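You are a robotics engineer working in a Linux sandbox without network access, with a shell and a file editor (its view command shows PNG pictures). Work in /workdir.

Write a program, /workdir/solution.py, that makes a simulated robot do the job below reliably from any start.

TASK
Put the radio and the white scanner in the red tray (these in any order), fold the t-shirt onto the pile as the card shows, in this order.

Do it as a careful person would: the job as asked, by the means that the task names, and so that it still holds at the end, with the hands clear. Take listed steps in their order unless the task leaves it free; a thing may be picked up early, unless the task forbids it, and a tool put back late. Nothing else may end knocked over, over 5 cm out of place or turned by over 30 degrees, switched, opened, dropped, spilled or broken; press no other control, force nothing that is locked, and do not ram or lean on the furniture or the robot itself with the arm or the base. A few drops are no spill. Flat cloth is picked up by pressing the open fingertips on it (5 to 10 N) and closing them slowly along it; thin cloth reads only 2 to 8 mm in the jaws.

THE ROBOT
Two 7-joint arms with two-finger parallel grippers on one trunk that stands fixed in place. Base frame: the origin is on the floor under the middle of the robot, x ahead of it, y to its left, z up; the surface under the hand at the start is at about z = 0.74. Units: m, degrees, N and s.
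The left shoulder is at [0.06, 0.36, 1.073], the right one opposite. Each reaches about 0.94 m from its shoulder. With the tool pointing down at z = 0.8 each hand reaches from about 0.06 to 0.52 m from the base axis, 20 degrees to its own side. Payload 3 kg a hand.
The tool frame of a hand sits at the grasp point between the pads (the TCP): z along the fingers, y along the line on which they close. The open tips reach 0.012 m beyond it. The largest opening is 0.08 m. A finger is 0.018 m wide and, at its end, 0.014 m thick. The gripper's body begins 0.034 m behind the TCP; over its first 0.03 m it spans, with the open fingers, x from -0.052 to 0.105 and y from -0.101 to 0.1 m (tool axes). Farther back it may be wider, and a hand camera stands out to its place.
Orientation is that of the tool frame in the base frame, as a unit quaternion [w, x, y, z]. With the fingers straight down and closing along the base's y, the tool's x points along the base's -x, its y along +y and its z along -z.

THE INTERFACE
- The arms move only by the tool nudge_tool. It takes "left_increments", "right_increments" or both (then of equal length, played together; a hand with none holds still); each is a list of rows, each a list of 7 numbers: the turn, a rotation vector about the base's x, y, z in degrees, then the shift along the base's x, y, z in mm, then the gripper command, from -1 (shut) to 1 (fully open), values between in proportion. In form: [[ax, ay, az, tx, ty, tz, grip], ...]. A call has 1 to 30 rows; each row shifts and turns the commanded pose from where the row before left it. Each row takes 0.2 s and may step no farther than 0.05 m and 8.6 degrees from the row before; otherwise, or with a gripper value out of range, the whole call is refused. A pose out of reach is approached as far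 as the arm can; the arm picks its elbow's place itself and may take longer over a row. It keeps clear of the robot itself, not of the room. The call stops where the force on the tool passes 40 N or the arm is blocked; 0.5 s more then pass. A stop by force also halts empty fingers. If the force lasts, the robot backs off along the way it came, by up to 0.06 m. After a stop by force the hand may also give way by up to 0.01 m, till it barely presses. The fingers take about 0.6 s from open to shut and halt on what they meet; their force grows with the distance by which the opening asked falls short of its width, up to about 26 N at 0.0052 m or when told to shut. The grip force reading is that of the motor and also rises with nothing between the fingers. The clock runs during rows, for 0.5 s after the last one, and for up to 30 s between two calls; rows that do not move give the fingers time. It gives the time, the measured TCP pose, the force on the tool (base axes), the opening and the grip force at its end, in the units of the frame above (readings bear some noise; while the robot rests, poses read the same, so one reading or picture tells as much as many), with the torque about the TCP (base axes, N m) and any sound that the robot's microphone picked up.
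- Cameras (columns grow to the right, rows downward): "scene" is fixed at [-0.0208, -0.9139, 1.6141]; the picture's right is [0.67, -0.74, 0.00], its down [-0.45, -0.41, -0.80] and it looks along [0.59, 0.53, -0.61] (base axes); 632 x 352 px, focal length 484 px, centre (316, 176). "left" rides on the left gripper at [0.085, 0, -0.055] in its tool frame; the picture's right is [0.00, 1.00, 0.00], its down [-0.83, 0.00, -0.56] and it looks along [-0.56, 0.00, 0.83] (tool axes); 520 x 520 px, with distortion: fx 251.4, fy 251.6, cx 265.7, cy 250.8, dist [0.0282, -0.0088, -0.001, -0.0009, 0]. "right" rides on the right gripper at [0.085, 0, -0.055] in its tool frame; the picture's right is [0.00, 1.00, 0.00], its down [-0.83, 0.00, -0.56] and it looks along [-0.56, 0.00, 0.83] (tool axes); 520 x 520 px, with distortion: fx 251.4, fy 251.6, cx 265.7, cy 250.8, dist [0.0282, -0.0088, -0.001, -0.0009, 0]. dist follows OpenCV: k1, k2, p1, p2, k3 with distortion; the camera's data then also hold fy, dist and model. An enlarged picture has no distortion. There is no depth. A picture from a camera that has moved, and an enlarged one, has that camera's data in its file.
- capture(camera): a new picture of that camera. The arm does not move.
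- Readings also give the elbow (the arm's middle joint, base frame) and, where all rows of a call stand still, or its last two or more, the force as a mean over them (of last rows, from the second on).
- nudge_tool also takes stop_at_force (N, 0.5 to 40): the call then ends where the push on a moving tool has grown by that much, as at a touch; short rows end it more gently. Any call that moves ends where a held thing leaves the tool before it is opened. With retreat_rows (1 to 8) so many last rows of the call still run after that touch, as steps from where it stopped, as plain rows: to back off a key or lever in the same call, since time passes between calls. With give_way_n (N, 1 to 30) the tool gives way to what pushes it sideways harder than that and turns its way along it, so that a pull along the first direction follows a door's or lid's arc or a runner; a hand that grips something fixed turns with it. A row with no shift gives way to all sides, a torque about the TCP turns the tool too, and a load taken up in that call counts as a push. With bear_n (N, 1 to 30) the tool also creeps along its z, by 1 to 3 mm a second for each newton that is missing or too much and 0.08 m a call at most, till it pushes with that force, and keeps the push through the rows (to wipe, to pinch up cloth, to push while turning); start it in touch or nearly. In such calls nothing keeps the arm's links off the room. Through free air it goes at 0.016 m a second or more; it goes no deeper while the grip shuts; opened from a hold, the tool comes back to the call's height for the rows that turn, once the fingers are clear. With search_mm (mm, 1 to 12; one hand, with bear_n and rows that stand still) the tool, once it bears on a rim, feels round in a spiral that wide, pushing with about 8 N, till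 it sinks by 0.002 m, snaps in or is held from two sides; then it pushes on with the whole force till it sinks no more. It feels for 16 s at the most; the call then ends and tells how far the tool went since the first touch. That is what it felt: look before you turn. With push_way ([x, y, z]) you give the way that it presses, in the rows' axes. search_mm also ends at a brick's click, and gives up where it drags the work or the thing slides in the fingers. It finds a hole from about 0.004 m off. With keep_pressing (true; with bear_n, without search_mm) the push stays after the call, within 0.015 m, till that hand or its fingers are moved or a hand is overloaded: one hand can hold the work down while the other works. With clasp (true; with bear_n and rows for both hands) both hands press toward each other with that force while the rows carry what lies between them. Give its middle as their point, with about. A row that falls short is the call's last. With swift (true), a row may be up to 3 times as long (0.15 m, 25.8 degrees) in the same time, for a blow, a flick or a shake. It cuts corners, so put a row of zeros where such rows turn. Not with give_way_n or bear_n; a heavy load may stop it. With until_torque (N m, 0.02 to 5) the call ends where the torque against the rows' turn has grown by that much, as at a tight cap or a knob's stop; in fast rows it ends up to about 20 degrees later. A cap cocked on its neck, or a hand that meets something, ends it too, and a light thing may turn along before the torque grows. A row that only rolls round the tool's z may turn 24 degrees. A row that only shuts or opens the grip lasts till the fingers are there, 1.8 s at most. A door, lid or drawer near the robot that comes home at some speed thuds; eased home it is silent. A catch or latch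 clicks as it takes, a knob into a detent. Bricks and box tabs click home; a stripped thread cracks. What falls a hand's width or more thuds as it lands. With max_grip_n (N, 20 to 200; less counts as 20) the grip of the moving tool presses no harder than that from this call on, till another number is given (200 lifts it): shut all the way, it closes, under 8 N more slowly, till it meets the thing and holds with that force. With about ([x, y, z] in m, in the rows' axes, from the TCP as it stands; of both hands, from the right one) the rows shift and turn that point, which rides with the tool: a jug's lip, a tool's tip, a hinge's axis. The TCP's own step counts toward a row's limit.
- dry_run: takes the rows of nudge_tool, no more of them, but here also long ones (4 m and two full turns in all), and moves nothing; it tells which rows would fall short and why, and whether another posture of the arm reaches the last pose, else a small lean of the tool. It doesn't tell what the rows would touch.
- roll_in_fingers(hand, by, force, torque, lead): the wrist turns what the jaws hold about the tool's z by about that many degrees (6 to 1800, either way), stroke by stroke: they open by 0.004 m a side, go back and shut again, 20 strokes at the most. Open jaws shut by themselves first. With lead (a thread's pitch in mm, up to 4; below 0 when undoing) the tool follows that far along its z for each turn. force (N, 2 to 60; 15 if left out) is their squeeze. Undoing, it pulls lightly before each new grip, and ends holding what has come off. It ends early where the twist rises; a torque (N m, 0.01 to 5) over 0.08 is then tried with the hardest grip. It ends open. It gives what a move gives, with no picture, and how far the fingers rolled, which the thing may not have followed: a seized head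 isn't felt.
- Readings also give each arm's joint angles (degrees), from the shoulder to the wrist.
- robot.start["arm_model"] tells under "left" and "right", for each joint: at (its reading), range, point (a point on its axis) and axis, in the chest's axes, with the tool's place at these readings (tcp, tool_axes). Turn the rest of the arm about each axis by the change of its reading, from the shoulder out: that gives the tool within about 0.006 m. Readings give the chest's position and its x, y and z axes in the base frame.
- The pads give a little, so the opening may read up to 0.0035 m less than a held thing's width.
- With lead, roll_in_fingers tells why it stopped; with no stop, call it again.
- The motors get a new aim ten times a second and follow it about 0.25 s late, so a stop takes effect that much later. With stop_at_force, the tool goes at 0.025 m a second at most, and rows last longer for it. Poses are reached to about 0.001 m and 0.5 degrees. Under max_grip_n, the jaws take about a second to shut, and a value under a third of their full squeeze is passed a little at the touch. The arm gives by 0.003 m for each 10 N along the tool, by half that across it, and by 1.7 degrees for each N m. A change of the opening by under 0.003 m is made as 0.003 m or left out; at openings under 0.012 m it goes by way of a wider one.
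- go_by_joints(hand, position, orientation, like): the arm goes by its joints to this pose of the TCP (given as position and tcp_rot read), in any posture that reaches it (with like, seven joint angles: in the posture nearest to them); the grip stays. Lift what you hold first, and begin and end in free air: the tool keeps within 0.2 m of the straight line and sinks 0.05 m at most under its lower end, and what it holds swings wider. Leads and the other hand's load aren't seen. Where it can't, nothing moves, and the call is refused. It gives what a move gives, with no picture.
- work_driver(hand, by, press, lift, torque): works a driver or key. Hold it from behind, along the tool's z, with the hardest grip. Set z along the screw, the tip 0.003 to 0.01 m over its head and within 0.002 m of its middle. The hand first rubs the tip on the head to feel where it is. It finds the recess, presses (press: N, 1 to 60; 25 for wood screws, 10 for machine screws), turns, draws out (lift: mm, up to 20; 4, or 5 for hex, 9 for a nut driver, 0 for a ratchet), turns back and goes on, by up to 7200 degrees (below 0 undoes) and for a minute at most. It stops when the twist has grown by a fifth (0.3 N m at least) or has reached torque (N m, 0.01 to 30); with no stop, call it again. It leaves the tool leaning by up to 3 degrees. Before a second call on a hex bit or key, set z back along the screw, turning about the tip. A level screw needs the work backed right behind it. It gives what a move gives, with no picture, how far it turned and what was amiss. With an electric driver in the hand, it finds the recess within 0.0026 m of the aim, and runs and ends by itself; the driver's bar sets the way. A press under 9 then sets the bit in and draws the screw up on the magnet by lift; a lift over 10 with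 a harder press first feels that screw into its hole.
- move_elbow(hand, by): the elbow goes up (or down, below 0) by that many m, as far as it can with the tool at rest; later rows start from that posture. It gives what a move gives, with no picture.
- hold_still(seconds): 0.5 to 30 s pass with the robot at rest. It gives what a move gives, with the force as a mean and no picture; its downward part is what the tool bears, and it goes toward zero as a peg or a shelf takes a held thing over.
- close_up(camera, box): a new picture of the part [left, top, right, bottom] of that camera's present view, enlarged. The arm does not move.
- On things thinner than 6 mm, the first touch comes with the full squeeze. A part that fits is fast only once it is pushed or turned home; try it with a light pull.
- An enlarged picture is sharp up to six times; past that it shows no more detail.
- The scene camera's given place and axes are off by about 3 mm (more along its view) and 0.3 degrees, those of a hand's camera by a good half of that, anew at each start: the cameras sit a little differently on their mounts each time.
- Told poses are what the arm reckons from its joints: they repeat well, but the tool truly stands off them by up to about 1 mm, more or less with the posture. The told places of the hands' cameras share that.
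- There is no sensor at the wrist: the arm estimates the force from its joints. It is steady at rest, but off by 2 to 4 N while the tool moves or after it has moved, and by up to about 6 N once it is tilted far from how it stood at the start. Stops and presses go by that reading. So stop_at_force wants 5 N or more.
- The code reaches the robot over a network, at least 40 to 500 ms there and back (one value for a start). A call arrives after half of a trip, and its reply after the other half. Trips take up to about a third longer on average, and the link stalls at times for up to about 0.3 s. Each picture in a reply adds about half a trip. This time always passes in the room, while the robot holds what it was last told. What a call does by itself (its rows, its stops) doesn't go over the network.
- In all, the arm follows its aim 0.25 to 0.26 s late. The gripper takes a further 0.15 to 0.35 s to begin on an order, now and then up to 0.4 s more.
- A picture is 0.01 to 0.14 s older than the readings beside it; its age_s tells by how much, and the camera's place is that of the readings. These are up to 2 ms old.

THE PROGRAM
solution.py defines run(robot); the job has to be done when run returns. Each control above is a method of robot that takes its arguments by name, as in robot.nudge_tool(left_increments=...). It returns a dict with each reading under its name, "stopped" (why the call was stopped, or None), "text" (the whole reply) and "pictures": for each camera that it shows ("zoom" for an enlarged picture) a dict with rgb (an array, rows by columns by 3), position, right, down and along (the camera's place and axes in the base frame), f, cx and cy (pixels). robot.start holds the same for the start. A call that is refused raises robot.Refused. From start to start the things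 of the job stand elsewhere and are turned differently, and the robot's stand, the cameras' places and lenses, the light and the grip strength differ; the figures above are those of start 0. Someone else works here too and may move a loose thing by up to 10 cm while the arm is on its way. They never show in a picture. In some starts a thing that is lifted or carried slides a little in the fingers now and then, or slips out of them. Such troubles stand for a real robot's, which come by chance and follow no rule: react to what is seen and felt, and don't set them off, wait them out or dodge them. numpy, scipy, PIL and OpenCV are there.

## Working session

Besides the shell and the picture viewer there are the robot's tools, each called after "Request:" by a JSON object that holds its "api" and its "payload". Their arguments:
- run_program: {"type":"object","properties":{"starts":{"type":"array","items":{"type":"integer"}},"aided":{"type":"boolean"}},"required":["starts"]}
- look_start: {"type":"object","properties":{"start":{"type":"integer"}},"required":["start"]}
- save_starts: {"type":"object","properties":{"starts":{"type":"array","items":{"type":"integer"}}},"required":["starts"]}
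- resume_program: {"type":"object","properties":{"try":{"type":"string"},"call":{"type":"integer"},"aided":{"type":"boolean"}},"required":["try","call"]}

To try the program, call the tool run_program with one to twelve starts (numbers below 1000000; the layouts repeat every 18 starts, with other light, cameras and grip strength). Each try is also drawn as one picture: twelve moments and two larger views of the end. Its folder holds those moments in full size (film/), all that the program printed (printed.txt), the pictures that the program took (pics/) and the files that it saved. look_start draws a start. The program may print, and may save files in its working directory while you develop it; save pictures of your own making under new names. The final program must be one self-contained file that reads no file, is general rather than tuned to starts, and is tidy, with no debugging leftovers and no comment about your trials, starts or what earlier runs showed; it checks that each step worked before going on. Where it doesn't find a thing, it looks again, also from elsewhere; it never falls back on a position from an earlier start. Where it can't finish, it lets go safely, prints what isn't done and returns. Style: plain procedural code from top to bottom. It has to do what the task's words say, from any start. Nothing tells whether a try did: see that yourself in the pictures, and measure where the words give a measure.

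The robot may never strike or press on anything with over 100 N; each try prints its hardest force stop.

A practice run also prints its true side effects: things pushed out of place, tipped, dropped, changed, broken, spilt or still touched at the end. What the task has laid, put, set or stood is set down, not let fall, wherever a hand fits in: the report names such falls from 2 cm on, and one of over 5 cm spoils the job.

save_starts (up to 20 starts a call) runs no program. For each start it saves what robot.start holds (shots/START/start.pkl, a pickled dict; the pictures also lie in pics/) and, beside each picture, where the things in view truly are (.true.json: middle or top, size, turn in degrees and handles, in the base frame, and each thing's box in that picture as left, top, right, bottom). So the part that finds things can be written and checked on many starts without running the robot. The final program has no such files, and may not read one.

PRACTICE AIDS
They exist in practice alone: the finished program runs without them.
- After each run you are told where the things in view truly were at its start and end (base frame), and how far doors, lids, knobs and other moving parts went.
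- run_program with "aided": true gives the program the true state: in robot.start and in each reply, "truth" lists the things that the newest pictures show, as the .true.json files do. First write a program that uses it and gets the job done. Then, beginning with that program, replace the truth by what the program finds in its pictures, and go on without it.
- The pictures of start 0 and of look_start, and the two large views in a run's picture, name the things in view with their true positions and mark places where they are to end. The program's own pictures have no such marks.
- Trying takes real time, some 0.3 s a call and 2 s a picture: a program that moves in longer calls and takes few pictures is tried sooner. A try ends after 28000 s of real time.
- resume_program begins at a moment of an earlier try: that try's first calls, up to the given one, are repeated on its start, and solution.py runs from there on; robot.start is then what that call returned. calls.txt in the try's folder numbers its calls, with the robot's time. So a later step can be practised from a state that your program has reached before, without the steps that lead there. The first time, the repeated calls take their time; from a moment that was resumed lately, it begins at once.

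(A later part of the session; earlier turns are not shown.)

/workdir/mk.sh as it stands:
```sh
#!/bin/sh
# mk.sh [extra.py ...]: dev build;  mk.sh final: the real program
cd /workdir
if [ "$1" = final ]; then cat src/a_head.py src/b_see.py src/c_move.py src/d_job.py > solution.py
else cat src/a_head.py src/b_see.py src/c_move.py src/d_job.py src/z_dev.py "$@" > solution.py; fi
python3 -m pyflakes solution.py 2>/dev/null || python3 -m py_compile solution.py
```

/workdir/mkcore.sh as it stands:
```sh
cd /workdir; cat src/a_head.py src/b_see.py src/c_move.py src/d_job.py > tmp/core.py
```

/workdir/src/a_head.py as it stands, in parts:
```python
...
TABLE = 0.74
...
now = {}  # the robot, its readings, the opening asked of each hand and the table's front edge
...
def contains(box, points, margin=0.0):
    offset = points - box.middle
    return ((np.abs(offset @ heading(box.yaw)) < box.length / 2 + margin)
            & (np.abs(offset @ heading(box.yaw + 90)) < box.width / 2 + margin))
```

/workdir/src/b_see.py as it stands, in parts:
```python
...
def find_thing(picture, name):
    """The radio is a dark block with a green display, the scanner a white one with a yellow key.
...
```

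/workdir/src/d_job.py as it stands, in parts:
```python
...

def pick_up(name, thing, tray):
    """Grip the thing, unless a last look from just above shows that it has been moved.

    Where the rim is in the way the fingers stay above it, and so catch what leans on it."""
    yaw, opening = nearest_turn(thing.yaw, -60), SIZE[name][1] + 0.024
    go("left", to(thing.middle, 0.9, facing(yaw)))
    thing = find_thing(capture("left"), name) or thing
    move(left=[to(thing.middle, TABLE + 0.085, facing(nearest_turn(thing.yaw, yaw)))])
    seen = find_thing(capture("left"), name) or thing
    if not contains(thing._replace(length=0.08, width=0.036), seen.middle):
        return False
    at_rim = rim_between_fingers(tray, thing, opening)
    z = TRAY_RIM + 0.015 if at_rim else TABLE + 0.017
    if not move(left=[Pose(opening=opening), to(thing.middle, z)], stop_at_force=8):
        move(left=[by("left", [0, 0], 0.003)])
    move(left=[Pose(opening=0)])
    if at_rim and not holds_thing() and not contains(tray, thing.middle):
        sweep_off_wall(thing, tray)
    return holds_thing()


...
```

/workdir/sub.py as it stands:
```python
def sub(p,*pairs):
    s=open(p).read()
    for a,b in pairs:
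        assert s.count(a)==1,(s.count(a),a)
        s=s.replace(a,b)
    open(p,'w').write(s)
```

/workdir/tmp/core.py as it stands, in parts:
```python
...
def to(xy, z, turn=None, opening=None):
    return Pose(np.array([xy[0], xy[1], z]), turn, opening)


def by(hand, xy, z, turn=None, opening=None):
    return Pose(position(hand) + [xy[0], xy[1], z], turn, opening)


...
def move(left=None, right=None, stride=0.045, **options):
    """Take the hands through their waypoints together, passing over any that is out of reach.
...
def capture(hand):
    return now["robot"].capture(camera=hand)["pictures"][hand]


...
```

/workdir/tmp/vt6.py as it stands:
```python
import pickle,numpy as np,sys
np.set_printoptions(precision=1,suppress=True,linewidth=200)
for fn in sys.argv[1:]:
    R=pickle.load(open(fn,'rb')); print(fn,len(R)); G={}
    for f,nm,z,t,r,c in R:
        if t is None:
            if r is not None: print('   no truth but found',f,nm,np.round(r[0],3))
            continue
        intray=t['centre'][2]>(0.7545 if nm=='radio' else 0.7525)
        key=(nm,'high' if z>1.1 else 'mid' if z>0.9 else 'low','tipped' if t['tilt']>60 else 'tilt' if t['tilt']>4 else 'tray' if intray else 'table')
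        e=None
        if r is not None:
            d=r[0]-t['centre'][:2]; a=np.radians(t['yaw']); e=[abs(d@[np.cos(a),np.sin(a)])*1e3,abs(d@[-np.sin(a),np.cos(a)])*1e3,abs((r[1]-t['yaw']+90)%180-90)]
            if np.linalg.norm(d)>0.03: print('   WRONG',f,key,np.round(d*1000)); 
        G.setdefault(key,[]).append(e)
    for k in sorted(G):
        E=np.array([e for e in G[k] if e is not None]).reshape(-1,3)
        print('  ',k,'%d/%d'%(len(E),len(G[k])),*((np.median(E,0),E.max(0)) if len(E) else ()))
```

Request:
{"api": "run_program", "payload": {"starts": [1319,1323,1327,1331,1320,1322,1321], "aided": true}}

```text
start 1319: the program ran to its end; ended at 632 s after 404 calls; force stops 0; side effects: none; picture: runs/046_start1319/film.png
truly, at the start (base frame, m): radio middle [0.477, 0.062, 0.753], turned -87.0 degrees; red tray top [0.52, 0.27, 0.744], turned -90.0 degrees; white scanner middle [0.673, 0.105, 0.751], turned 18.0 degrees; blue t-shirt middle [0.612, -0.291, 0.762], its own corners (two of the hem, then the upper outer ends) [[0.585, -0.37, 0.743], [0.392, -0.266, 0.742], [0.724, -0.009, 0.748], [0.537, -0.438, 0.741]], the middle of its top edge [0.818, -0.31, 0.742], 37% lying open; red tray middle [0.52, 0.27, 0.755], turned -90.0 degrees
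truly, at the end (base frame, m): radio middle [0.574, 0.271, 0.757], turned -90.0 degrees; red tray top [0.52, 0.27, 0.744], turned -90.0 degrees; white scanner middle [0.461, 0.273, 0.755], turned 90.0 degrees; blue t-shirt middle [0.612, -0.291, 0.762], its own corners (two of the hem, then the upper outer ends) [[0.585, -0.37, 0.743], [0.392, -0.266, 0.742], [0.724, -0.009, 0.748], [0.537, -0.438, 0.741]], the middle of its top edge [0.818, -0.31, 0.742], 37% lying open; folded blue t-shirt middle [0.519, -0.712, 0.769], turned -87.0 degrees

start 1323: the program ran to its end; ended at 527 s after 313 calls; force stops 0; side effects: none; picture: runs/046_start1323/film.png
truly, at the start (base frame, m): radio middle [0.328, 0.083, 0.753], turned 75.0 degrees; red tray top [0.47, 0.37, 0.744], turned -90.0 degrees; white scanner middle [0.434, 0.077, 0.751], turned 115.0 degrees; blue t-shirt middle [0.489, -0.215, 0.762], its own corners (two of the hem, then the upper outer ends) [[0.457, -0.292, 0.743], [0.272, -0.177, 0.742], [0.618, 0.06, 0.748], [0.406, -0.357, 0.741]], the middle of its top edge [0.694, -0.246, 0.742], 37% lying open; red tray middle [0.47, 0.37, 0.755], turned -90.0 degrees
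truly, at the end (base frame, m): radio middle [0.528, 0.373, 0.757], turned 90.0 degrees; red tray top [0.47, 0.37, 0.744], turned -90.0 degrees; white scanner middle [0.393, 0.388, 0.755], turned 95.0 degrees; blue t-shirt middle [0.489, -0.215, 0.762], its own corners (two of the hem, then the upper outer ends) [[0.457, -0.292, 0.743], [0.272, -0.177, 0.742], [0.618, 0.06, 0.748], [0.406, -0.357, 0.741]], the middle of its top edge [0.694, -0.246, 0.742], 37% lying open; red tray middle [0.47, 0.37, 0.755], turned -90.0 degrees; folded blue t-shirt middle [0.449, -0.623, 0.769], turned -82.0 degrees; folded blue t-shirt middle [0.463, -0.609, 0.749], turned -85.0 degrees

start 1327: the program ran to its end; ended at 652 s after 417 calls; force stops 0; side effects: none; picture: runs/046_start1327/film.png
truly, at the start (base frame, m): radio middle [0.402, 0.133, 0.753], turned -73.0 degrees; red tray top [0.57, 0.37, 0.744], turned -90.0 degrees; white scanner middle [0.737, 0.193, 0.751], turned -39.0 degrees; blue t-shirt middle [0.626, -0.174, 0.762], its own corners (two of the hem, then the upper outer ends) [[0.595, -0.251, 0.743], [0.409, -0.137, 0.742], [0.754, 0.101, 0.748], [0.544, -0.316, 0.741]], the middle of its top edge [0.831, -0.204, 0.742], 37% lying open; red tray middle [0.57, 0.37, 0.755], turned -90.0 degrees
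truly, at the end (base frame, m): radio middle [0.628, 0.374, 0.757], turned -89.0 degrees; red tray top [0.57, 0.37, 0.744], turned -90.0 degrees; white scanner middle [0.513, 0.369, 0.755], turned -90.0 degrees; blue t-shirt middle [0.626, -0.174, 0.762], its own corners (two of the hem, then the upper outer ends) [[0.595, -0.251, 0.743], [0.409, -0.137, 0.742], [0.754, 0.101, 0.748], [0.544, -0.316, 0.741]], the middle of its top edge [0.831, -0.204, 0.742], 37% lying open; folded blue t-shirt middle [0.563, -0.58, 0.769], turned -100.0 degrees; folded blue t-shirt middle [0.579, -0.579, 0.749], turned -103.0 degrees

start 1331: the program ran to its end; ended at 647 s after 416 calls; force stops 0; side effects: none; picture: runs/046_start1331/film.png
truly, at the start (base frame, m): radio middle [0.634, 0.168, 0.753], turned 61.0 degrees; red tray top [0.57, 0.37, 0.744], turned -90.0 degrees; white scanner middle [0.734, 0.228, 0.751], turned 96.0 degrees; blue t-shirt middle [0.577, -0.194, 0.762], its own corners (two of the hem, then the upper outer ends) [[0.54, -0.268, 0.743], [0.363, -0.141, 0.742], [0.724, 0.071, 0.748], [0.485, -0.33, 0.741]], the middle of its top edge [0.78, -0.239, 0.742], 37% lying open; red tray middle [0.57, 0.37, 0.755], turned -90.0 degrees
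truly, at the end (base frame, m): radio middle [0.627, 0.37, 0.757], turned 89.0 degrees; red tray top [0.57, 0.37, 0.744], turned -90.0 degrees; white scanner middle [0.51, 0.369, 0.755], turned 90.0 degrees; blue t-shirt middle [0.577, -0.194, 0.762], its own corners (two of the hem, then the upper outer ends) [[0.54, -0.268, 0.743], [0.363, -0.141, 0.742], [0.724, 0.071, 0.748], [0.485, -0.33, 0.741]], the middle of its top edge [0.78, -0.239, 0.742], 37% lying open; folded blue t-shirt middle [0.554, -0.611, 0.769], turned -82.0 degrees; folded blue t-shirt middle [0.569, -0.597, 0.749], turned -85.0 degrees

start 1320: the program ran to its end; ended at 124 s after 97 calls; force stops 0; side effects: none; picture: runs/046_start1320/film.png
truly, at the start (base frame, m): radio middle [0.431, 0.11, 0.753], turned 81.0 degrees; red tray top [0.47, 0.37, 0.744], turned -90.0 degrees; white scanner middle [0.606, 0.231, 0.751], turned 73.0 degrees; blue t-shirt middle [0.487, -0.194, 0.762], its own corners (two of the hem, then the upper outer ends) [[0.457, -0.272, 0.743], [0.268, -0.163, 0.742], [0.608, 0.084, 0.748], [0.408, -0.339, 0.741]], the middle of its top edge [0.693, -0.219, 0.742], 37% lying open; red tray middle [0.47, 0.37, 0.755], turned -90.0 degrees
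truly, at the end (base frame, m): radio middle [0.431, 0.11, 0.753], turned 81.0 degrees; red tray top [0.47, 0.37, 0.744], turned -90.0 degrees; white scanner middle [0.64, 0.308, 0.778], turned 89.0 degrees; blue t-shirt middle [0.487, -0.194, 0.762], its own corners (two of the hem, then the upper outer ends) [[0.457, -0.272, 0.743], [0.268, -0.163, 0.742], [0.608, 0.084, 0.748], [0.408, -0.339, 0.741]], the middle of its top edge [0.693, -0.219, 0.742], 37% lying open; folded blue t-shirt middle [0.441, -0.567, 0.769], turned -92.0 degrees; folded blue t-shirt middle [0.458, -0.567, 0.749], turned -95.0 degrees

start 1322: the program ran to its end; ended at 537 s after 345 calls; force stops 1, the hardest at 40 N; side effects: none; picture: runs/046_start1322/film.png
truly, at the start (base frame, m): radio middle [0.546, 0.135, 0.753], turned -3.0 degrees; red tray top [0.52, 0.42, 0.744], turned -90.0 degrees; white scanner middle [0.587, 0.245, 0.751], turned -35.0 degrees; blue t-shirt middle [0.549, -0.141, 0.762], its own corners (two of the hem, then the upper outer ends) [[0.512, -0.215, 0.743], [0.335, -0.088, 0.742], [0.697, 0.124, 0.748], [0.456, -0.277, 0.741]], the middle of its top edge [0.751, -0.186, 0.742], 37% lying open; red tray middle [0.52, 0.42, 0.755], turned -90.0 degrees
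truly, at the end (base frame, m): radio middle [0.576, 0.403, 0.768], turned -90.0 degrees; red tray top [0.52, 0.42, 0.744], turned -90.0 degrees; white scanner middle [0.469, 0.39, 0.765], turned 4.0 degrees; blue t-shirt middle [0.549, -0.141, 0.762], its own corners (two of the hem, then the upper outer ends) [[0.512, -0.215, 0.743], [0.335, -0.088, 0.742], [0.697, 0.124, 0.748], [0.456, -0.277, 0.741]], the middle of its top edge [0.751, -0.186, 0.742], 37% lying open; folded blue t-shirt middle [0.507, -0.561, 0.769], turned -89.0 degrees; folded blue t-shirt middle [0.524, -0.556, 0.749], turned -91.0 degrees

start 1321: the program ran to its end; ended at 481 s after 319 calls; force stops 0; side effects: none; picture: runs/046_start1321/film.png
truly, at the start (base frame, m): radio middle [0.361, 0.122, 0.753], turned -20.0 degrees; red tray top [0.52, 0.37, 0.744], turned -90.0 degrees; white scanner middle [0.706, 0.235, 0.751], turned 152.0 degrees; blue t-shirt middle [0.585, -0.193, 0.762], its own corners (two of the hem, then the upper outer ends) [[0.547, -0.267, 0.742], [0.372, -0.136, 0.742], [0.738, 0.069, 0.748], [0.49, -0.327, 0.741]], the middle of its top edge [0.787, -0.242, 0.742], 37% lying open; red tray middle [0.52, 0.37, 0.755], turned -90.0 degrees
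truly, at the end (base frame, m): radio middle [0.464, 0.355, 0.757], turned -82.0 degrees; red tray top [0.52, 0.37, 0.744], turned -90.0 degrees; white scanner middle [0.576, 0.371, 0.755], turned 90.0 degrees; blue t-shirt middle [0.585, -0.193, 0.762], its own corners (two of the hem, then the upper outer ends) [[0.547, -0.267, 0.742], [0.372, -0.136, 0.742], [0.738, 0.069, 0.748], [0.49, -0.327, 0.741]], the middle of its top edge [0.787, -0.242, 0.742], 37% lying open; folded blue t-shirt middle [0.516, -0.564, 0.769], turned -92.0 degrees; folded blue t-shirt middle [0.533, -0.564, 0.749], turned -95.0 degrees
```

```bash
cd /workdir; python3 tmp/rim.py 046 2>&1 | cut -c1-190; grep -h "STOP" runs/046_start*/log.txt | grep -v "as was asked" | cut -c1-190 | head -12; grep -c "sweep_off_wa.*STOP" runs/046_start*/log.txt; grep -h SHORT runs/046*/log.txt | head
```

```text
1319 wall
   radio   [39, -134] z753 y-44 t0        P                -> [55, -3] z757 y-90 t0      tray ([0, 0], 0.0)
   radio   [-35, -114] z753 y2 t0         hdx P sP         -> [-58, -7] z757 y-86 t0     tray ([0, 0], 0.0)
   radio   [-54, -107] z753 y2 t0         hdx P            -> [-58, 0] z757 y-90 t0      tray ([0, 0], 0.0)
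   radio   [46, -130] z753 y15 t0         P                -> [54, 1] z757 y-90 t0       tray ([0, 0], 0.0)
   scanner [25, -123] z751 y31 t0         P                -> [-59, 4] z755 y90 t0       tray ([0, 0], 0.0)
   scanner [-72, -116] z751 y-168 t0      hdx P            -> [-60, 5] z755 y91 t0       tray ([0, 0], 0.0)
   scanner [-165, -35] z751 y64 t0        hdx P            -> [-58, 6] z755 y90 t0       tray ([0, 0], 0.0)
   scanner [42, -105] z751 y-180 t0       hdx hdx P        -> [-59, 3] z755 y90 t0       tray ([0, 0], 0.0)
1320 harsh
   scanner [38, -30] z765 y154 t90                         -> [38, -30] z765 y154 t90    tray ([0, 0], 0.0)
   scanner [158, -38] z761 y87 t90        hP               -> [55, -5] z765 y90 t90      tray ([0, 0], 0.0)
     FAILED I cannot find the scanner and the tray 
   scanner [170, -62] z778 y89 t90        {'radio': [[0.431, 0.11, 0.753], 81.0, 0], 'red tray': [[0.47, 0.37, 0.744], -90.0, None], 'white scanner': [[0.64, 0.308, 0.778], 89.0, 90]}
1321 path
   scanner [35, -105] z768 y78 t26        P                -> [60, 16] z755 y87 t0       tray ([0, 0], 0.0)
   scanner [49, -34] z768 y86 t21         P                -> [56, 8] z755 y91 t0        tray ([0, 0], 0.0)
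   scanner [61, -109] z766 y90 t25        P                -> [57, 4] z755 y90 t0        tray ([0, 0], 0.0)
   scanner [54, -91] z772 y90 t37         hrdx P           -> [56, 1] z755 y90 t0        tray ([0, 0], 0.0)
   radio   [-60, -106] z767 y-102 t30     rP               -> [-58, -2] z757 y-91 t0     tray ([0, 0], 0.0)
   radio   [-56, -82] z783 y-97 t0        hP P             -> [-58, -1] z757 y-91 t0     tray ([0, 0], 0.0)
   radio   [-59, -33] z766 y-99 t11       P                -> [-59, 4] z757 y-87 t0      tray ([0, 0], 0.0)
   radio   [-59, -121] z764 y-79 t26      P                -> [-56, -15] z757 y-82 t0    tray ([0, 0], 0.0)
1322 harsh
   radio   [19, -111] z764 y2 t90         hP               -> [56, -5] z768 y-91 t90     tray ([0, 0], 0.0)
   radio   [57, -116] z776 y-109 t82      rP               -> [55, -22] z768 y-92 t90    tray ([0, 0], 0.0)
   radio   [73, -39] z768 y-40 t90        hP               -> [56, -6] z768 y-90 t90     tray ([0, 0], 0.0)
   radio   [90, -27] z786 y-4 t90         rP P             -> [56, -17] z768 y-90 t90    tray ([0, 0], 0.0)
   scanner [-140, -25] z771 y-135 t31     h!P hdx hdx P    -> [-58, 1] z755 y-90 t0      tray ([0, 0], 0.0)
   scanner [-69, -108] z761 y5 t90        hP               -> [-58, -9] z765 y-90 t90    tray ([0, 0], 0.0)
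   scanner [-118, -118] z761 y-85 t90     x P              -> [-58, -3] z765 y-90 t90    tray ([0, 0], 0.0)
   scanner [-51, -30] z765 y4 t90                          -> [-51, -30] z765 y4 t90     tray ([0, 0], 0.0)
1323 wall
   radio   [66, -131] z753 y-167 t0       hdx P            -> [58, 3] z757 y90 t0        tray ([0, 0], 0.0)
     SKIP hdx P hx hx hx 
     SKIP hdx P hx hx hx hx hx hx 
     SKIP hdx P hx hx hx hx hx hx hx hx hx 
   scanner [-23, -110] z751 y-174 t0      hdx hdx P        -> [-57, 1] z755 y90 t0       tray ([0, 0], 0.0)
   scanner [67, -112] z751 y-173 t0       hdx P            -> [-58, 1] z755 y91 t0       tray ([0, 0], 0.0)
   scanner [-77, 18] z755 y95 t180                         -> [-77, 18] z755 y95 t180    tray ([0, 0], 0.0)
     SKIP hx hx hx 
1327 wall
   radio   [-167, 13] z753 y-98 t0        hdx rP           -> [-56, -9] z757 y-90 t0     tray ([0, 0], 0.0)
   radio   [85, -108] z753 y0 t0          hdx rP sP        -> [59, -15] z757 y-89 t0     tray ([0, 0], 0.0)
   radio   [184, -3] z753 y-117 t0        P                -> [58, -12] z757 y-90 t0     tray ([0, 0], 0.0)
   radio   [161, -29] z753 y-89 t0        hdx P            -> [58, 4] z757 y-89 t0       tray ([0, 0], 0.0)
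   scanner [-1, -124] z751 y21 t0         hdx P            -> [-56, -1] z755 y-89 t0     tray ([0, 0], 0.0)
   scanner [37, -105] z751 y1 t0          hdx hdx P        -> [-56, 0] z755 y-90 t0      tray ([0, 0], 0.0)
   scanner [-46, -117] z751 y3 t0         hdx P            -> [-54, -1] z755 y-90 t0     tray ([0, 0], 0.0)
   scanner [-47, -116] z751 y-12 t0       hdx P            -> [-57, -1] z755 y-90 t0     tray ([0, 0], 0.0)
1331 wall
   radio   [167, 14] z753 y115 t0         hdx P            -> [56, 0] z757 y89 t0        tray ([0, 0], 0.0)
   radio   [68, -106] z753 y-179 t0       hdx hdx P        -> [56, 3] z757 y91 t0        tray ([0, 0], 0.0)
   radio   [-96, -137] z753 y143 t0       P                -> [-59, 0] z757 y91 t0       tray ([0, 0], 0.0)
   radio   [41, -122] z753 y-171 t0       hdx hdx P        -> [57, 0] z757 y89 t0        tray ([0, 0], 0.0)
   scanner [-90, -127] z751 y150 t0       P                -> [-58, 1] z755 y90 t0       tray ([0, 0], 0.0)
   scanner [-21, -110] z751 y180 t0       hdx hdx P        -> [-58, 0] z755 y90 t0       tray ([0, 0], 0.0)
   scanner [-161, -39] z751 y90 t0        hdx P            -> [-59, 3] z755 y90 t0       tray ([0, 0], 0.0)
   scanner [41, -116] z751 y-179 t0       hdx P            -> [-60, -1] z755 y90 t0      tray ([0, 0], 0.0)
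105 main:972/stow:546            t=162/158 l [0.463 0.143 0.799] F[-0.8, -0.5, -0.3] o0.0000 STOP stopped in row 16 (left hand): the held thing left the tool; the commanded pose is now the m
181 main:969                     t=282/260 l [0.566 0.137 0.797] F[-0.4, 1.6, -0.6] o0.0378 STOP stopped in row 16 (left hand): the held thing left the tool; the commanded pose is now the me
200 main:972/pick_up:521         t=301/285 l [0.368 0.383 0.788] F[2.8, 1.1, 0.6] o0.0166 STOP stopped in row 1 (left hand): the force on the tool passed its limit at 40 N (the readings are 
103 main:972/stow:546            t=166/156 l [0.628 0.278 0.82 ] F[1.3, -1.2, -1.1] o0.0000 STOP stopped in row 13 (left hand): the held thing left the tool; the commanded pose is now the me
runs/046_start1319/log.txt:0
runs/046_start1320/log.txt:0
runs/046_start1321/log.txt:0
runs/046_start1322/log.txt:0
runs/046_start1323/log.txt:0
runs/046_start1327/log.txt:0
runs/046_start1331/log.txt:0
   SHORT left : row 3 (row 3: the arm would meet the robot's body; short by 0.016 m and 4.0 degrees) [112.7, -11.7, -130.0, 166.0, -54.1, 11.0, -43.9] [-19.3, -17.5, 1.6, 125.8, 0.5, 71.7, -18.0]
```

```bash
cd /workdir; sh mkcore.sh; python3 tmp/vt4.py tmp/c3.pkl 043 044 046 034 036 040 024 022 021; python3 tmp/vt6.py tmp/c3.pkl; mv runs/041_start1208 runs/x41_start1208; python3 chk.py 041 tmp/fin.png;  mv runs/x41_start1208 runs/041_start1208
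```

```text
tmp/c3.pkl 5490
   no truth but found runs/044_start1310/pics/356_left.png radio [0.4 0.4]
   no truth but found runs/044_start1310/pics/356_left.png scanner [0.6 0.3]
   no truth but found runs/044_start1310/pics/370_left.png radio [0.4 0.4]
   no truth but found runs/044_start1310/pics/370_left.png scanner [0.6 0.3]
   no truth but found runs/044_start1310/pics/384_left.png radio [0.4 0.4]
   no truth but found runs/044_start1310/pics/384_left.png scanner [0.6 0.3]
   no truth but found runs/044_start1310/pics/397_left.png radio [0.4 0.4]
   no truth but found runs/044_start1310/pics/397_left.png scanner [0.6 0.3]
   no truth but found runs/044_start1310/pics/411_left.png radio [0.4 0.4]
   no truth but found runs/044_start1310/pics/411_left.png scanner [0.6 0.3]
   WRONG runs/044_start1317/pics/093_left.png ('scanner', 'low', 'tilt') [ -1. -30.]
   WRONG runs/044_start1317/pics/131_left.png ('scanner', 'low', 'tilt') [ -0. -31.]
   WRONG runs/044_start1317/pics/167_left.png ('scanner', 'low', 'tilt') [ 27. -50.]
   WRONG runs/044_start1317/pics/175_left.png ('scanner', 'low', 'tilt') [ 27. -49.]
   WRONG runs/044_start1317/pics/184_left.png ('scanner', 'low', 'tilt') [ 26. -49.]
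   WRONG runs/044_start1317/pics/193_left.png ('scanner', 'low', 'tilt') [ 26. -48.]
   ('radio', 'high', 'table') 524/524 [2.2 1.8 0.6] [ 9.9 11.1  6.4]
   ('radio', 'high', 'tilt') 93/93 [3.  3.  1.3] [15.3  8.4 20. ]
   ('radio', 'high', 'tipped') 214/214 [7.  2.  0.3] [14.   9.9 12.6]
   ('radio', 'high', 'tray') 733/733 [5.  1.7 0.1] [13.   7.7  4.4]
   ('radio', 'low', 'table') 134/227 [4.6 1.4 1. ] [16.2  9.1 29. ]
   ('radio', 'low', 'tilt') 18/40 [13.5  3.4  1.5] [17.1 14.9 86. ]
   ('radio', 'low', 'tipped') 0/66
   ('radio', 'low', 'tray') 79/248 [5.  1.1 0.4] [12.   5.   9.1]
   ('radio', 'mid', 'table') 152/231 [2.4 1.7 0.7] [10.2 13.4 46.2]
   ('radio', 'mid', 'tilt') 31/40 [8.  2.1 1.6] [21.  18.3 86. ]
   ('radio', 'mid', 'tipped') 1/66 [ 8. 15.  0.] [ 8. 15.  0.]
   ('radio', 'mid', 'tray') 126/248 [3.  2.  0.5] [18.8  6.  14.4]
   ('scanner', 'high', 'table') 816/816 [2.3 1.7 0.4] [7.2 9.4 3. ]
   ('scanner', 'high', 'tilt') 92/92 [4.9 3.1 4.4] [10.4 10.2 14. ]
   ('scanner', 'high', 'tipped') 161/173 [4.9 2.  0.2] [16.3 15.3 12. ]
   ('scanner', 'high', 'tray') 483/483 [2. 2. 0.] [12.  7.  4.]
   ('scanner', 'low', 'table') 150/379 [5.3 1.4 0.7] [16.3 12.4  5. ]
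   ('scanner', 'low', 'tilt') 33/43 [21.1  3.6 27.4] [56.1 26.4 90. ]
   ('scanner', 'low', 'tipped') 0/44
   ('scanner', 'low', 'tray') 67/115 [9.  1.3 0. ] [13.  7.  4.]
   ('scanner', 'mid', 'table') 215/382 [2.9 1.7 0.5] [14.4 13.8  3. ]
   ('scanner', 'mid', 'tilt') 44/44 [12.5  4.6  1.4] [19. 10. 90.]
   ('scanner', 'mid', 'tipped') 0/44
   ('scanner', 'mid', 'tray') 100/115 [5. 2. 0.] [16.2  8.   2.2]
1206 L0 over far/near/left/right [5, 7, 4, 1] tucks 0 pile back [2.0, 1.0]
1209 L3 over far/near/left/right [6, 5, 8, 4] tucks 0 pile back [2.0, -4.0]
1210 L4 over far/near/left/right [1, 13, 8, 9] tucks 0 pile back [-5.0, -0.0]
1212 L6 over far/near/left/right [-5, 14, 9, -1] tucks 0 pile back [-9.0, 1.0]
1214 L8 over far/near/left/right [11, -2, 10, -2] tucks 0 pile back [9.0, -0.0]
1216 L10 over far/near/left/right [13, -1, 0, 6] tucks 0 pile back [-1.0, -1.0]
1217 L11 over far/near/left/right [8, 8, 5, -2] tucks 0 pile back [10.0, 1.0]
1218 L12 over far/near/left/right [5, 12, -2, 12] tucks 0 pile back [3.0, -8.0]
1220 L14 over far/near/left/right [-3, 5, 0, 5] tucks 0 pile back [-4.0, -4.0]
1221 L15 over far/near/left/right [8, 3, 3, 2] tucks 0 pile back [3.0, 1.0]
1222 L16 over far/near/left/right [12, -1, -1, 5] tucks 0 pile back [6.0, -5.0]
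```

View /workdir/tmp/fin.png

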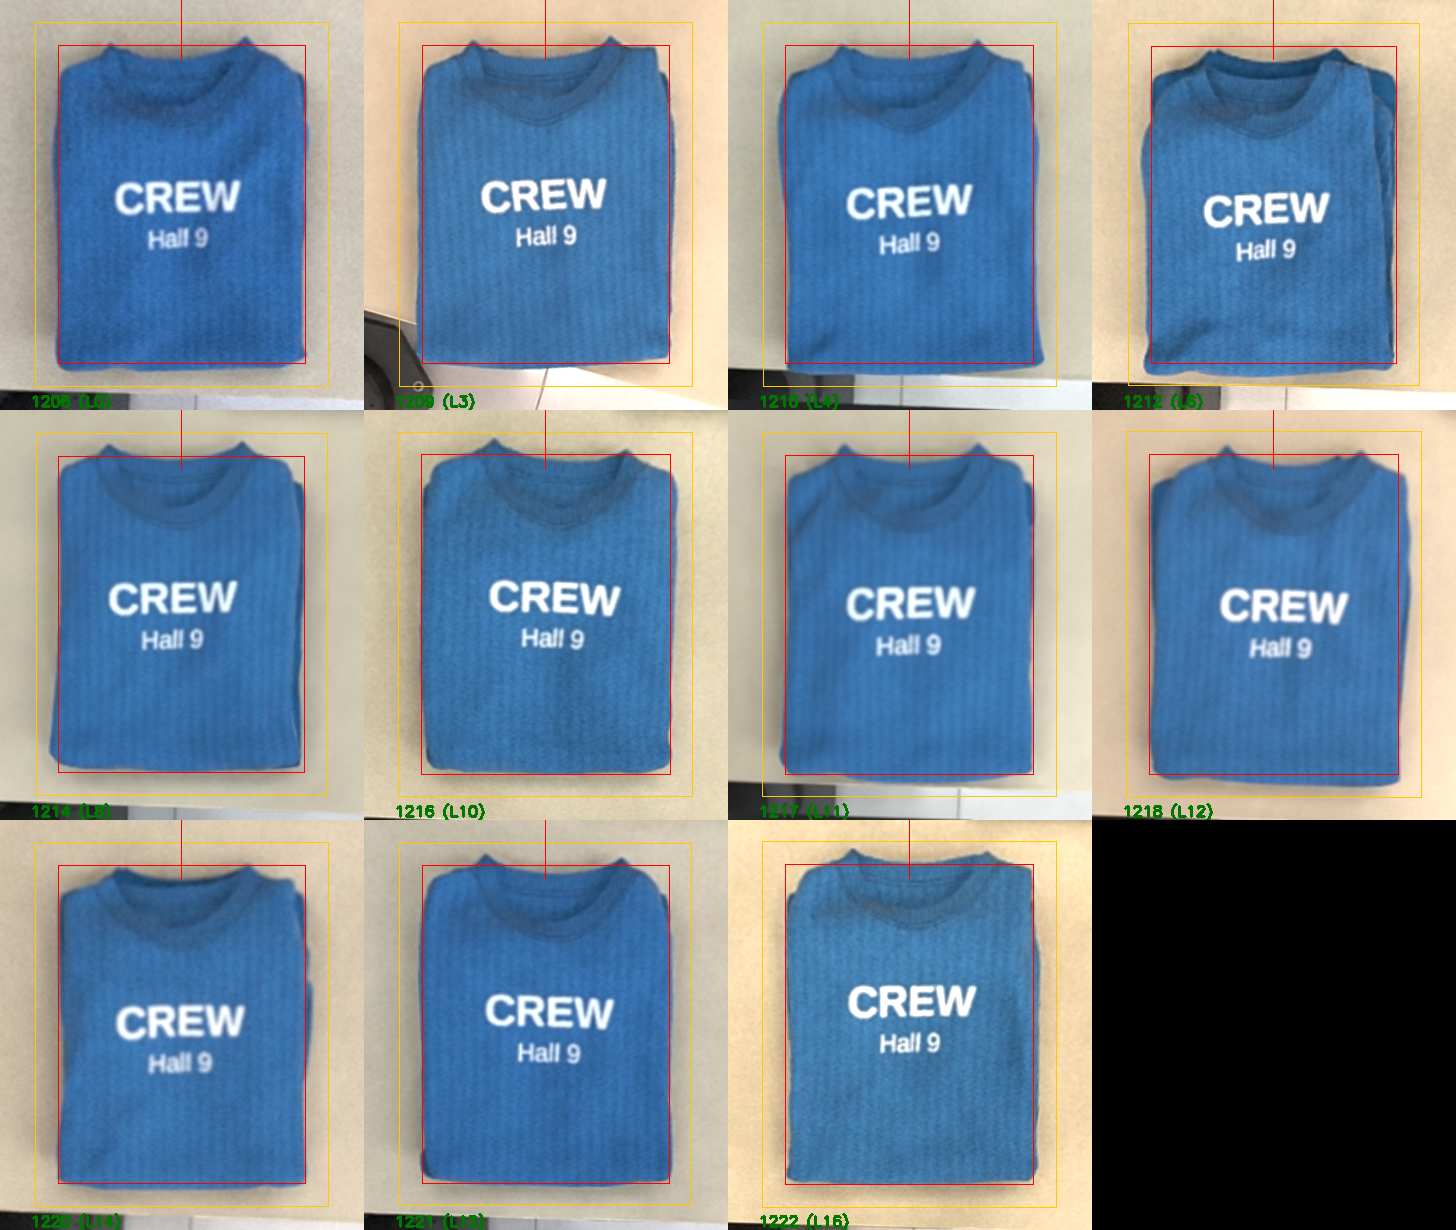

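```bash
cd /workdir; python3 - <<'EOF'
from sub import sub
sub('src/d_job.py',
('''def pick_up(name, thing, tray):''','''def look_closer(name, thing, tray):
    """Where the thing is now. One that may lean on the tray would be misjudged from close by."""
    if contains(tray, thing.middle, 0.045):
        return thing
    return find_thing(capture("left"), name) or thing


def pick_up(name, thing, tray):'''),
('''    thing = find_thing(capture("left"), name) or thing
    move(left=[to(thing.middle, TABLE + 0.085''','''    thing = look_closer(name, thing, tray)
    move(left=[to(thing.middle, TABLE + 0.085'''),
('''    seen = find_thing(capture("left"), name) or thing
    if not contains(thing._replace(length=0.08, width=0.036), seen.middle):
''','''    if not contains(thing._replace(length=0.06, width=0.024), look_closer(name, thing, tray).middle):
'''))
EOF
sed -n '/^def look_at_tray/,/^# ------.*t-shirt/p' src/d_job.py; awk 'length>100{print FILENAME": "FNR}' src/[a-d]*.py; ./mk.sh tmp/x_rim.py
python3 - <<'EOF'
import cv2,glob,numpy as np
ims=[cv2.imread(sorted(glob.glob(d+'/pics/*_right.png'))[-1])[40:330] for d in sorted(glob.glob('/workdir/runs/036_start*'))[:9]]
cv2.imwrite('/workdir/tmp/a.png',np.vstack([np.hstack(ims[i:i+3]) for i in (0,3,6)]))
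EOF
```

```text
def look_at_tray(name):
    """The tray, the named thing, and the other one if it is in view."""
    def find(picture):
        things = {each: find_thing(picture, each) for each in SIZE}
        tray, thing = find_tray(picture), things.pop(name)
        return (tray, thing, *things.values()) if tray and thing else None

    return search("left", [now["table_edge"] + 0.26, 0.2], find, f"the {name} and the tray")


def lies_in(tray, thing, name, margin):
    """Whether all four corners of the thing are so far inside the tray's outline."""
    along, across = heading(thing.yaw) * SIZE[name][0], heading(thing.yaw + 90) * SIZE[name][1]
    corners = [thing.middle + a * along + b * across for a in (-0.5, 0.5) for b in (-0.5, 0.5)]
    return contains(tray, np.array(corners), -margin).all()


def holds_thing():
    return now["opening"]["left"] == 0 and now["readings"]["left_opening"] > 0.015


def rim_between_fingers(tray, thing, opening):
    jaws = contains(thing._replace(length=0.03, width=opening + 0.03), GRID)
    return (jaws & contains(tray, GRID, 0.002) & ~contains(tray, GRID, -0.008)).any()


def sweep_off_wall(thing, tray):
    """Run the shut fingertips along the outside of the tray, to push the thing away from it."""
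    offset = thing.middle - tray.middle
    gap, yaw = max((offset @ heading(tray.yaw + side) - size / 2, tray.yaw + side)
                   for side, size in zip((0, 90, 180, 270), (tray.length, tray.width) * 2))
    out, along = heading(yaw), heading(yaw + 90) * np.copysign(1, offset @ heading(yaw + 90))
    start = thing.middle + (0.015 - gap) * out - 0.078 * along
    move(left=[by("left", [0, 0], 0.02), to(start, TABLE + 0.065, facing(nearest_turn(yaw, -60)))])
    if move(left=[to(start, TABLE + 0.019)], stop_at_force=8):
        move(left=[to(start + 0.09 * along + 0.012 * out, TABLE + 0.019)], stop_at_force=12)
    move(left=[to(position("left") - np.append(0.005 * along, 0), TABLE + 0.065)])


def look_closer(name, thing, tray):
    """Where the thing is now. One that may lean on the tray would be misjudged from close by."""
    if contains(tray, thing.middle, 0.045):
        return thing
    return find_thing(capture("left"), name) or thing


def pick_up(name, thing, tray):
    """Grip the thing, unless a last look from just above shows that it has been moved.

    Where the rim is in the way the fingers stay above it, and so catch what leans on it."""
    yaw, opening = nearest_turn(thing.yaw, -60), SIZE[name][1] + 0.024
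    go("left", to(thing.middle, 0.9, facing(yaw)))
    thing = look_closer(name, thing, tray)
    move(left=[to(thing.middle, TABLE + 0.085, facing(nearest_turn(thing.yaw, yaw)))])
    if not contains(thing._replace(length=0.06, width=0.024), look_closer(name, thing, tray).middle):
        return False
    at_rim = rim_between_fingers(tray, thing, opening)
    z = TRAY_RIM + 0.015 if at_rim else TABLE + 0.017
    if not move(left=[Pose(opening=opening), to(thing.middle, z)], stop_at_force=8):
        move(left=[by("left", [0, 0], 0.003)])
    move(left=[Pose(opening=0)])
    if at_rim and not holds_thing() and not contains(tray, thing.middle):
        sweep_off_wall(thing, tray)
    return holds_thing()


def stow(name):
    """Set one thing down in a free half of the tray, carrying it low in case it slips."""
    misses = 0
    for tries_left in range(10, -1, -1):
        tray, thing, other = look_at_tray(name)
        if lies_in(tray, thing, name, max(0.009 - 0.006 * misses, -0.005)):
            return tray
        require(tries_left, f"the {name} does not get into the tray")
        if other and contains(tray, other.middle):
            side = (tray.middle - other.middle) @ heading(tray.yaw)
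        else:
            side = (thing.middle - tray.middle) @ heading(tray.yaw)
        place = tray.middle + heading(tray.yaw) * np.copysign(0.057, side)
        across = nearest_turn(tray.yaw + 90, -90)
        out = np.clip((thing.middle - place) @ heading(across), -0.135, 0.135) * heading(across)
        misses += 1  # what the fingers miss above the rim lies flat, and may stay by the wall
        if pick_up(name, thing, tray):
            misses = 0
            z = position("left")[2] + 0.043  # it crosses the rim end first, away from the corners
            move(left=[to(position("left"), z), to(place + out, z, facing(across)), to(place, z)])
            move(left=[Pose()])
        if holds_thing():
            move(left=[to(position("left"), TABLE + 0.021)], stop_at_force=8)
        move(left=[Pose(opening=max(now["readings"]["left_opening"], SIZE[name][1] + 0.014))])
        move(left=[to(position("left"), 0.83), to(position("left"), 0.92, opening=OPEN)])


# ---------------------------------------------------------------- the t-shirt
src/d_job.py: 58
```

View /workdir/tmp/a.png

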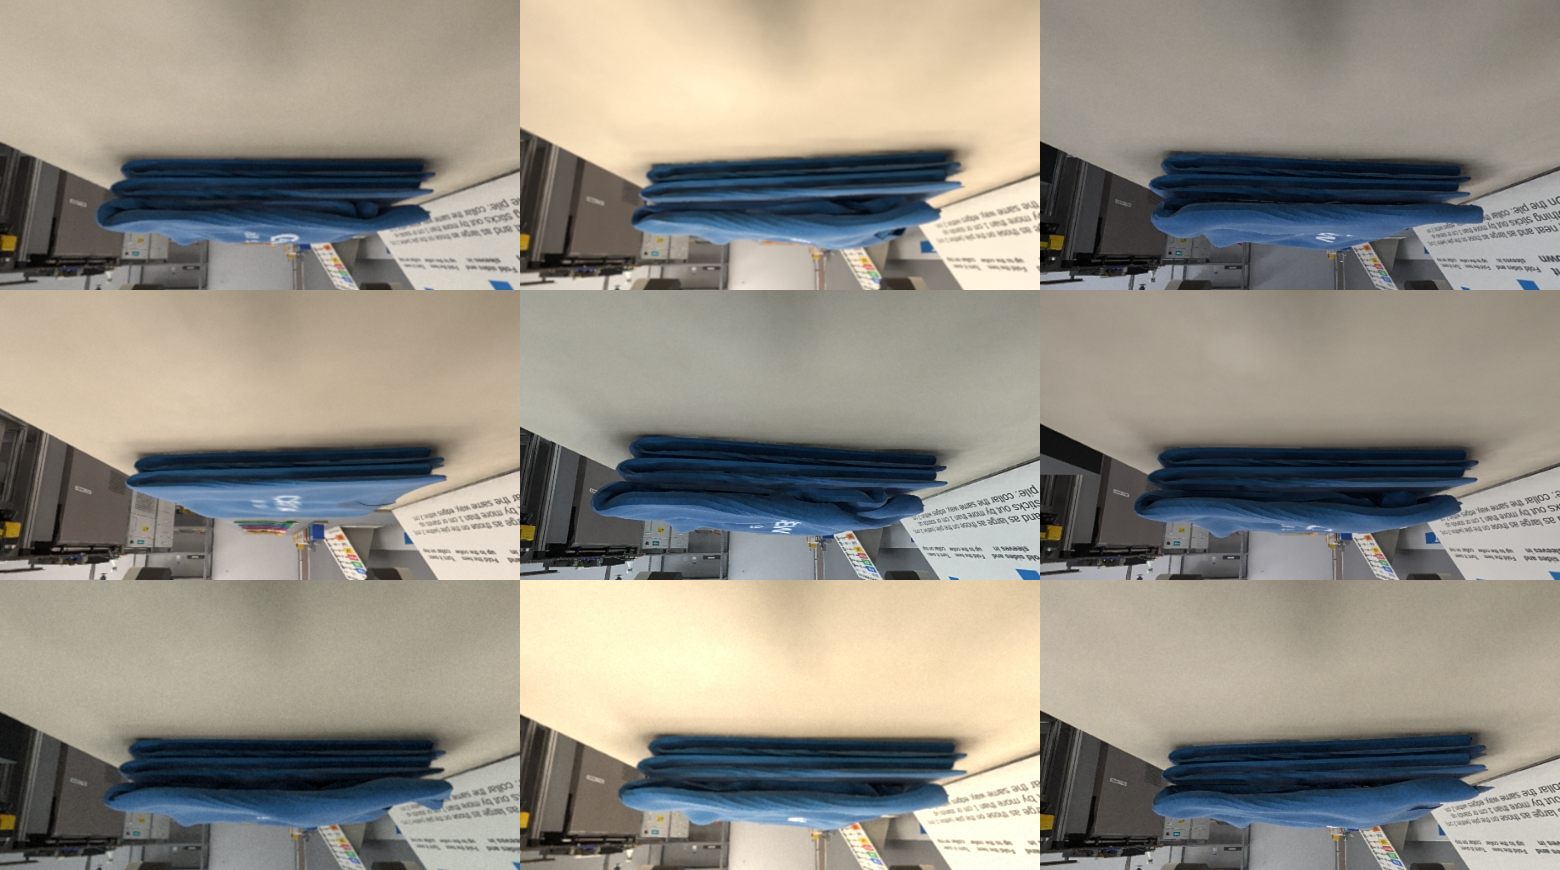

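Request:
{"api": "run_program", "payload": {"starts": [1333,1337,1341,1345,1334,1336,1335], "aided": true}}

```text
start 1333: the program ran to its end; ended at 437 s after 260 calls; force stops 0; side effects: none; picture: runs/047_start1333/film.png
truly, at the start (base frame, m): radio middle [0.487, 0.168, 0.753], turned -1.0 degrees; red tray top [0.52, 0.37, 0.744], turned -90.0 degrees; white scanner middle [0.767, 0.15, 0.751], turned 19.0 degrees; blue t-shirt middle [0.506, -0.213, 0.762], its own corners (two of the hem, then the upper outer ends) [[0.475, -0.29, 0.743], [0.289, -0.177, 0.742], [0.633, 0.062, 0.748], [0.424, -0.356, 0.741]], the middle of its top edge [0.712, -0.243, 0.742], 37% lying open; red tray middle [0.52, 0.37, 0.755], turned -90.0 degrees
truly, at the end (base frame, m): radio middle [0.463, 0.369, 0.757], turned -90.0 degrees; red tray top [0.52, 0.37, 0.744], turned -90.0 degrees; white scanner middle [0.578, 0.375, 0.755], turned -87.0 degrees; blue t-shirt middle [0.506, -0.213, 0.762], its own corners (two of the hem, then the upper outer ends) [[0.475, -0.29, 0.743], [0.289, -0.177, 0.742], [0.633, 0.062, 0.748], [0.424, -0.356, 0.741]], the middle of its top edge [0.712, -0.243, 0.742], 37% lying open; folded blue t-shirt middle [0.518, -0.554, 0.769], turned -85.0 degrees; folded blue t-shirt middle [0.533, -0.544, 0.749], turned -88.0 degrees

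start 1337: the program ran to its end; ended at 474 s after 281 calls; force stops 0; side effects: none; picture: runs/047_start1337/film.png
truly, at the start (base frame, m): radio middle [0.477, 0.062, 0.753], turned -87.0 degrees; red tray top [0.52, 0.27, 0.744], turned -90.0 degrees; white scanner middle [0.673, 0.105, 0.751], turned 18.0 degrees; blue t-shirt middle [0.612, -0.291, 0.762], its own corners (two of the hem, then the upper outer ends) [[0.585, -0.369, 0.743], [0.393, -0.266, 0.742], [0.724, -0.009, 0.748], [0.537, -0.438, 0.741]], the middle of its top edge [0.818, -0.31, 0.742], 37% lying open; red tray middle [0.52, 0.27, 0.755], turned -90.0 degrees
truly, at the end (base frame, m): radio middle [0.464, 0.256, 0.757], turned -89.0 degrees; red tray top [0.52, 0.27, 0.744], turned -90.0 degrees; white scanner middle [0.579, 0.267, 0.755], turned -86.0 degrees; blue t-shirt middle [0.612, -0.291, 0.762], its own corners (two of the hem, then the upper outer ends) [[0.585, -0.369, 0.743], [0.393, -0.266, 0.742], [0.724, -0.009, 0.748], [0.537, -0.438, 0.741]], the middle of its top edge [0.818, -0.31, 0.742], 37% lying open; folded blue t-shirt middle [0.519, -0.711, 0.769], turned -87.0 degrees

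start 1341: the program ran to its end; ended at 432 s after 269 calls; force stops 0; side effects: none; picture: runs/047_start1341/film.png
truly, at the start (base frame, m): radio middle [0.328, 0.083, 0.753], turned 75.0 degrees; red tray top [0.47, 0.37, 0.744], turned -90.0 degrees; white scanner middle [0.434, 0.077, 0.751], turned 115.0 degrees; blue t-shirt middle [0.489, -0.215, 0.762], its own corners (two of the hem, then the upper outer ends) [[0.457, -0.292, 0.743], [0.272, -0.177, 0.742], [0.618, 0.06, 0.748], [0.406, -0.357, 0.741]], the middle of its top edge [0.694, -0.246, 0.742], 37% lying open; red tray middle [0.47, 0.37, 0.755], turned -90.0 degrees
truly, at the end (base frame, m): radio middle [0.53, 0.371, 0.757], turned 89.0 degrees; red tray top [0.473, 0.37, 0.744], turned -90.0 degrees; white scanner middle [0.415, 0.34, 0.755], turned 90.0 degrees; blue t-shirt middle [0.489, -0.215, 0.762], its own corners (two of the hem, then the upper outer ends) [[0.457, -0.292, 0.743], [0.272, -0.177, 0.742], [0.618, 0.06, 0.748], [0.406, -0.357, 0.741]], the middle of its top edge [0.694, -0.246, 0.742], 37% lying open; folded blue t-shirt middle [0.449, -0.623, 0.769], turned -82.0 degrees; folded blue t-shirt middle [0.463, -0.609, 0.749], turned -85.0 degrees

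start 1345: the program ran to its end; ended at 372 s after 249 calls; force stops 0; side effects: none; picture: runs/047_start1345/film.png
truly, at the start (base frame, m): radio middle [0.402, 0.133, 0.753], turned -73.0 degrees; red tray top [0.57, 0.37, 0.744], turned -90.0 degrees; white scanner middle [0.737, 0.193, 0.751], turned -39.0 degrees; blue t-shirt middle [0.626, -0.174, 0.762], its own corners (two of the hem, then the upper outer ends) [[0.595, -0.251, 0.743], [0.409, -0.137, 0.742], [0.754, 0.101, 0.748], [0.544, -0.317, 0.741]], the middle of its top edge [0.831, -0.204, 0.742], 37% lying open; red tray middle [0.57, 0.37, 0.755], turned -90.0 degrees
truly, at the end (base frame, m): radio middle [0.516, 0.357, 0.757], turned -122.0 degrees; red tray top [0.57, 0.37, 0.744], turned -90.0 degrees; white scanner middle [0.628, 0.364, 0.755], turned -90.0 degrees; blue t-shirt middle [0.626, -0.174, 0.762], its own corners (two of the hem, then the upper outer ends) [[0.595, -0.251, 0.743], [0.409, -0.137, 0.742], [0.754, 0.101, 0.748], [0.544, -0.317, 0.741]], the middle of its top edge [0.831, -0.204, 0.742], 37% lying open; folded blue t-shirt middle [0.563, -0.581, 0.769], turned -100.0 degrees; folded blue t-shirt middle [0.579, -0.579, 0.749], turned -103.0 degrees

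start 1334: the program ran to its end; ended at 401 s after 250 calls; force stops 0; side effects: radio was let fall 4 cm into its place; white scanner was let fall 4 cm into its place; picture: runs/047_start1334/film.png
truly, at the start (base frame, m): radio middle [0.3, 0.021, 0.753], turned -95.0 degrees; red tray top [0.47, 0.22, 0.744], turned -90.0 degrees; white scanner middle [0.396, -0.018, 0.751], turned -47.0 degrees; blue t-shirt middle [0.565, -0.345, 0.762], its own corners (two of the hem, then the upper outer ends) [[0.54, -0.424, 0.743], [0.345, -0.327, 0.742], [0.668, -0.06, 0.748], [0.495, -0.494, 0.741]], the middle of its top edge [0.772, -0.357, 0.742], 37% lying open; red tray middle [0.47, 0.22, 0.755], turned -90.0 degrees; folded blue t-shirt middle [0.442, -0.741, 0.769], turned -89.0 degrees
truly, at the end (base frame, m): radio middle [0.409, 0.185, 0.757], turned -2.0 degrees; red tray top [0.47, 0.22, 0.744], turned -90.0 degrees; white scanner middle [0.526, 0.181, 0.755], turned 9.0 degrees; blue t-shirt middle [0.565, -0.345, 0.762], its own corners (two of the hem, then the upper outer ends) [[0.54, -0.424, 0.743], [0.345, -0.327, 0.742], [0.668, -0.06, 0.748], [0.495, -0.494, 0.741]], the middle of its top edge [0.772, -0.357, 0.742], 37% lying open

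start 1336: the program ran to its end; ended at 392 s after 229 calls; force stops 0; side effects: none; picture: runs/047_start1336/film.png
truly, at the start (base frame, m): radio middle [0.388, 0.159, 0.753], turned 179.0 degrees; red tray top [0.47, 0.42, 0.744], turned -90.0 degrees; white scanner middle [0.626, 0.248, 0.751], turned -118.0 degrees; blue t-shirt middle [0.581, -0.14, 0.762], its own corners (two of the hem, then the upper outer ends) [[0.559, -0.22, 0.743], [0.36, -0.129, 0.742], [0.675, 0.149, 0.748], [0.516, -0.291, 0.741]], the middle of its top edge [0.788, -0.145, 0.742], 37% lying open; red tray middle [0.47, 0.42, 0.755], turned -90.0 degrees
truly, at the end (base frame, m): radio middle [0.442, 0.385, 0.757], turned 179.0 degrees; red tray top [0.47, 0.42, 0.744], turned -90.0 degrees; white scanner middle [0.529, 0.425, 0.765], turned -90.0 degrees; blue t-shirt middle [0.581, -0.14, 0.762], its own corners (two of the hem, then the upper outer ends) [[0.559, -0.22, 0.743], [0.36, -0.129, 0.742], [0.675, 0.149, 0.748], [0.516, -0.291, 0.741]], the middle of its top edge [0.788, -0.145, 0.742], 37% lying open; red tray middle [0.47, 0.42, 0.755], turned -90.0 degrees; folded blue t-shirt middle [0.429, -0.507, 0.769], turned -88.0 degrees; folded blue t-shirt middle [0.446, -0.502, 0.749], turned -91.0 degrees

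start 1335: the program ran to its end; ended at 746 s after 404 calls; force stops 0; side effects: none; picture: runs/047_start1335/film.png
truly, at the start (base frame, m): radio middle [0.556, -0.043, 0.753], turned -142.0 degrees; red tray top [0.67, 0.27, 0.744], turned -90.0 degrees; white scanner middle [0.706, 0.061, 0.751], turned -19.0 degrees; blue t-shirt middle [0.701, -0.306, 0.762], its own corners (two of the hem, then the upper outer ends) [[0.668, -0.382, 0.743], [0.484, -0.265, 0.742], [0.834, -0.033, 0.748], [0.615, -0.447, 0.741]], the middle of its top edge [0.905, -0.34, 0.742], 37% lying open; red tray middle [0.67, 0.27, 0.755], turned -90.0 degrees
truly, at the end (base frame, m): radio middle [0.729, 0.267, 0.757], turned -90.0 degrees; red tray top [0.672, 0.27, 0.744], turned -90.0 degrees; white scanner middle [0.613, 0.272, 0.755], turned -91.0 degrees; blue t-shirt middle [0.701, -0.306, 0.762], its own corners (two of the hem, then the upper outer ends) [[0.668, -0.382, 0.743], [0.484, -0.265, 0.742], [0.834, -0.033, 0.748], [0.615, -0.447, 0.741]], the middle of its top edge [0.905, -0.34, 0.742], 37% lying open
```

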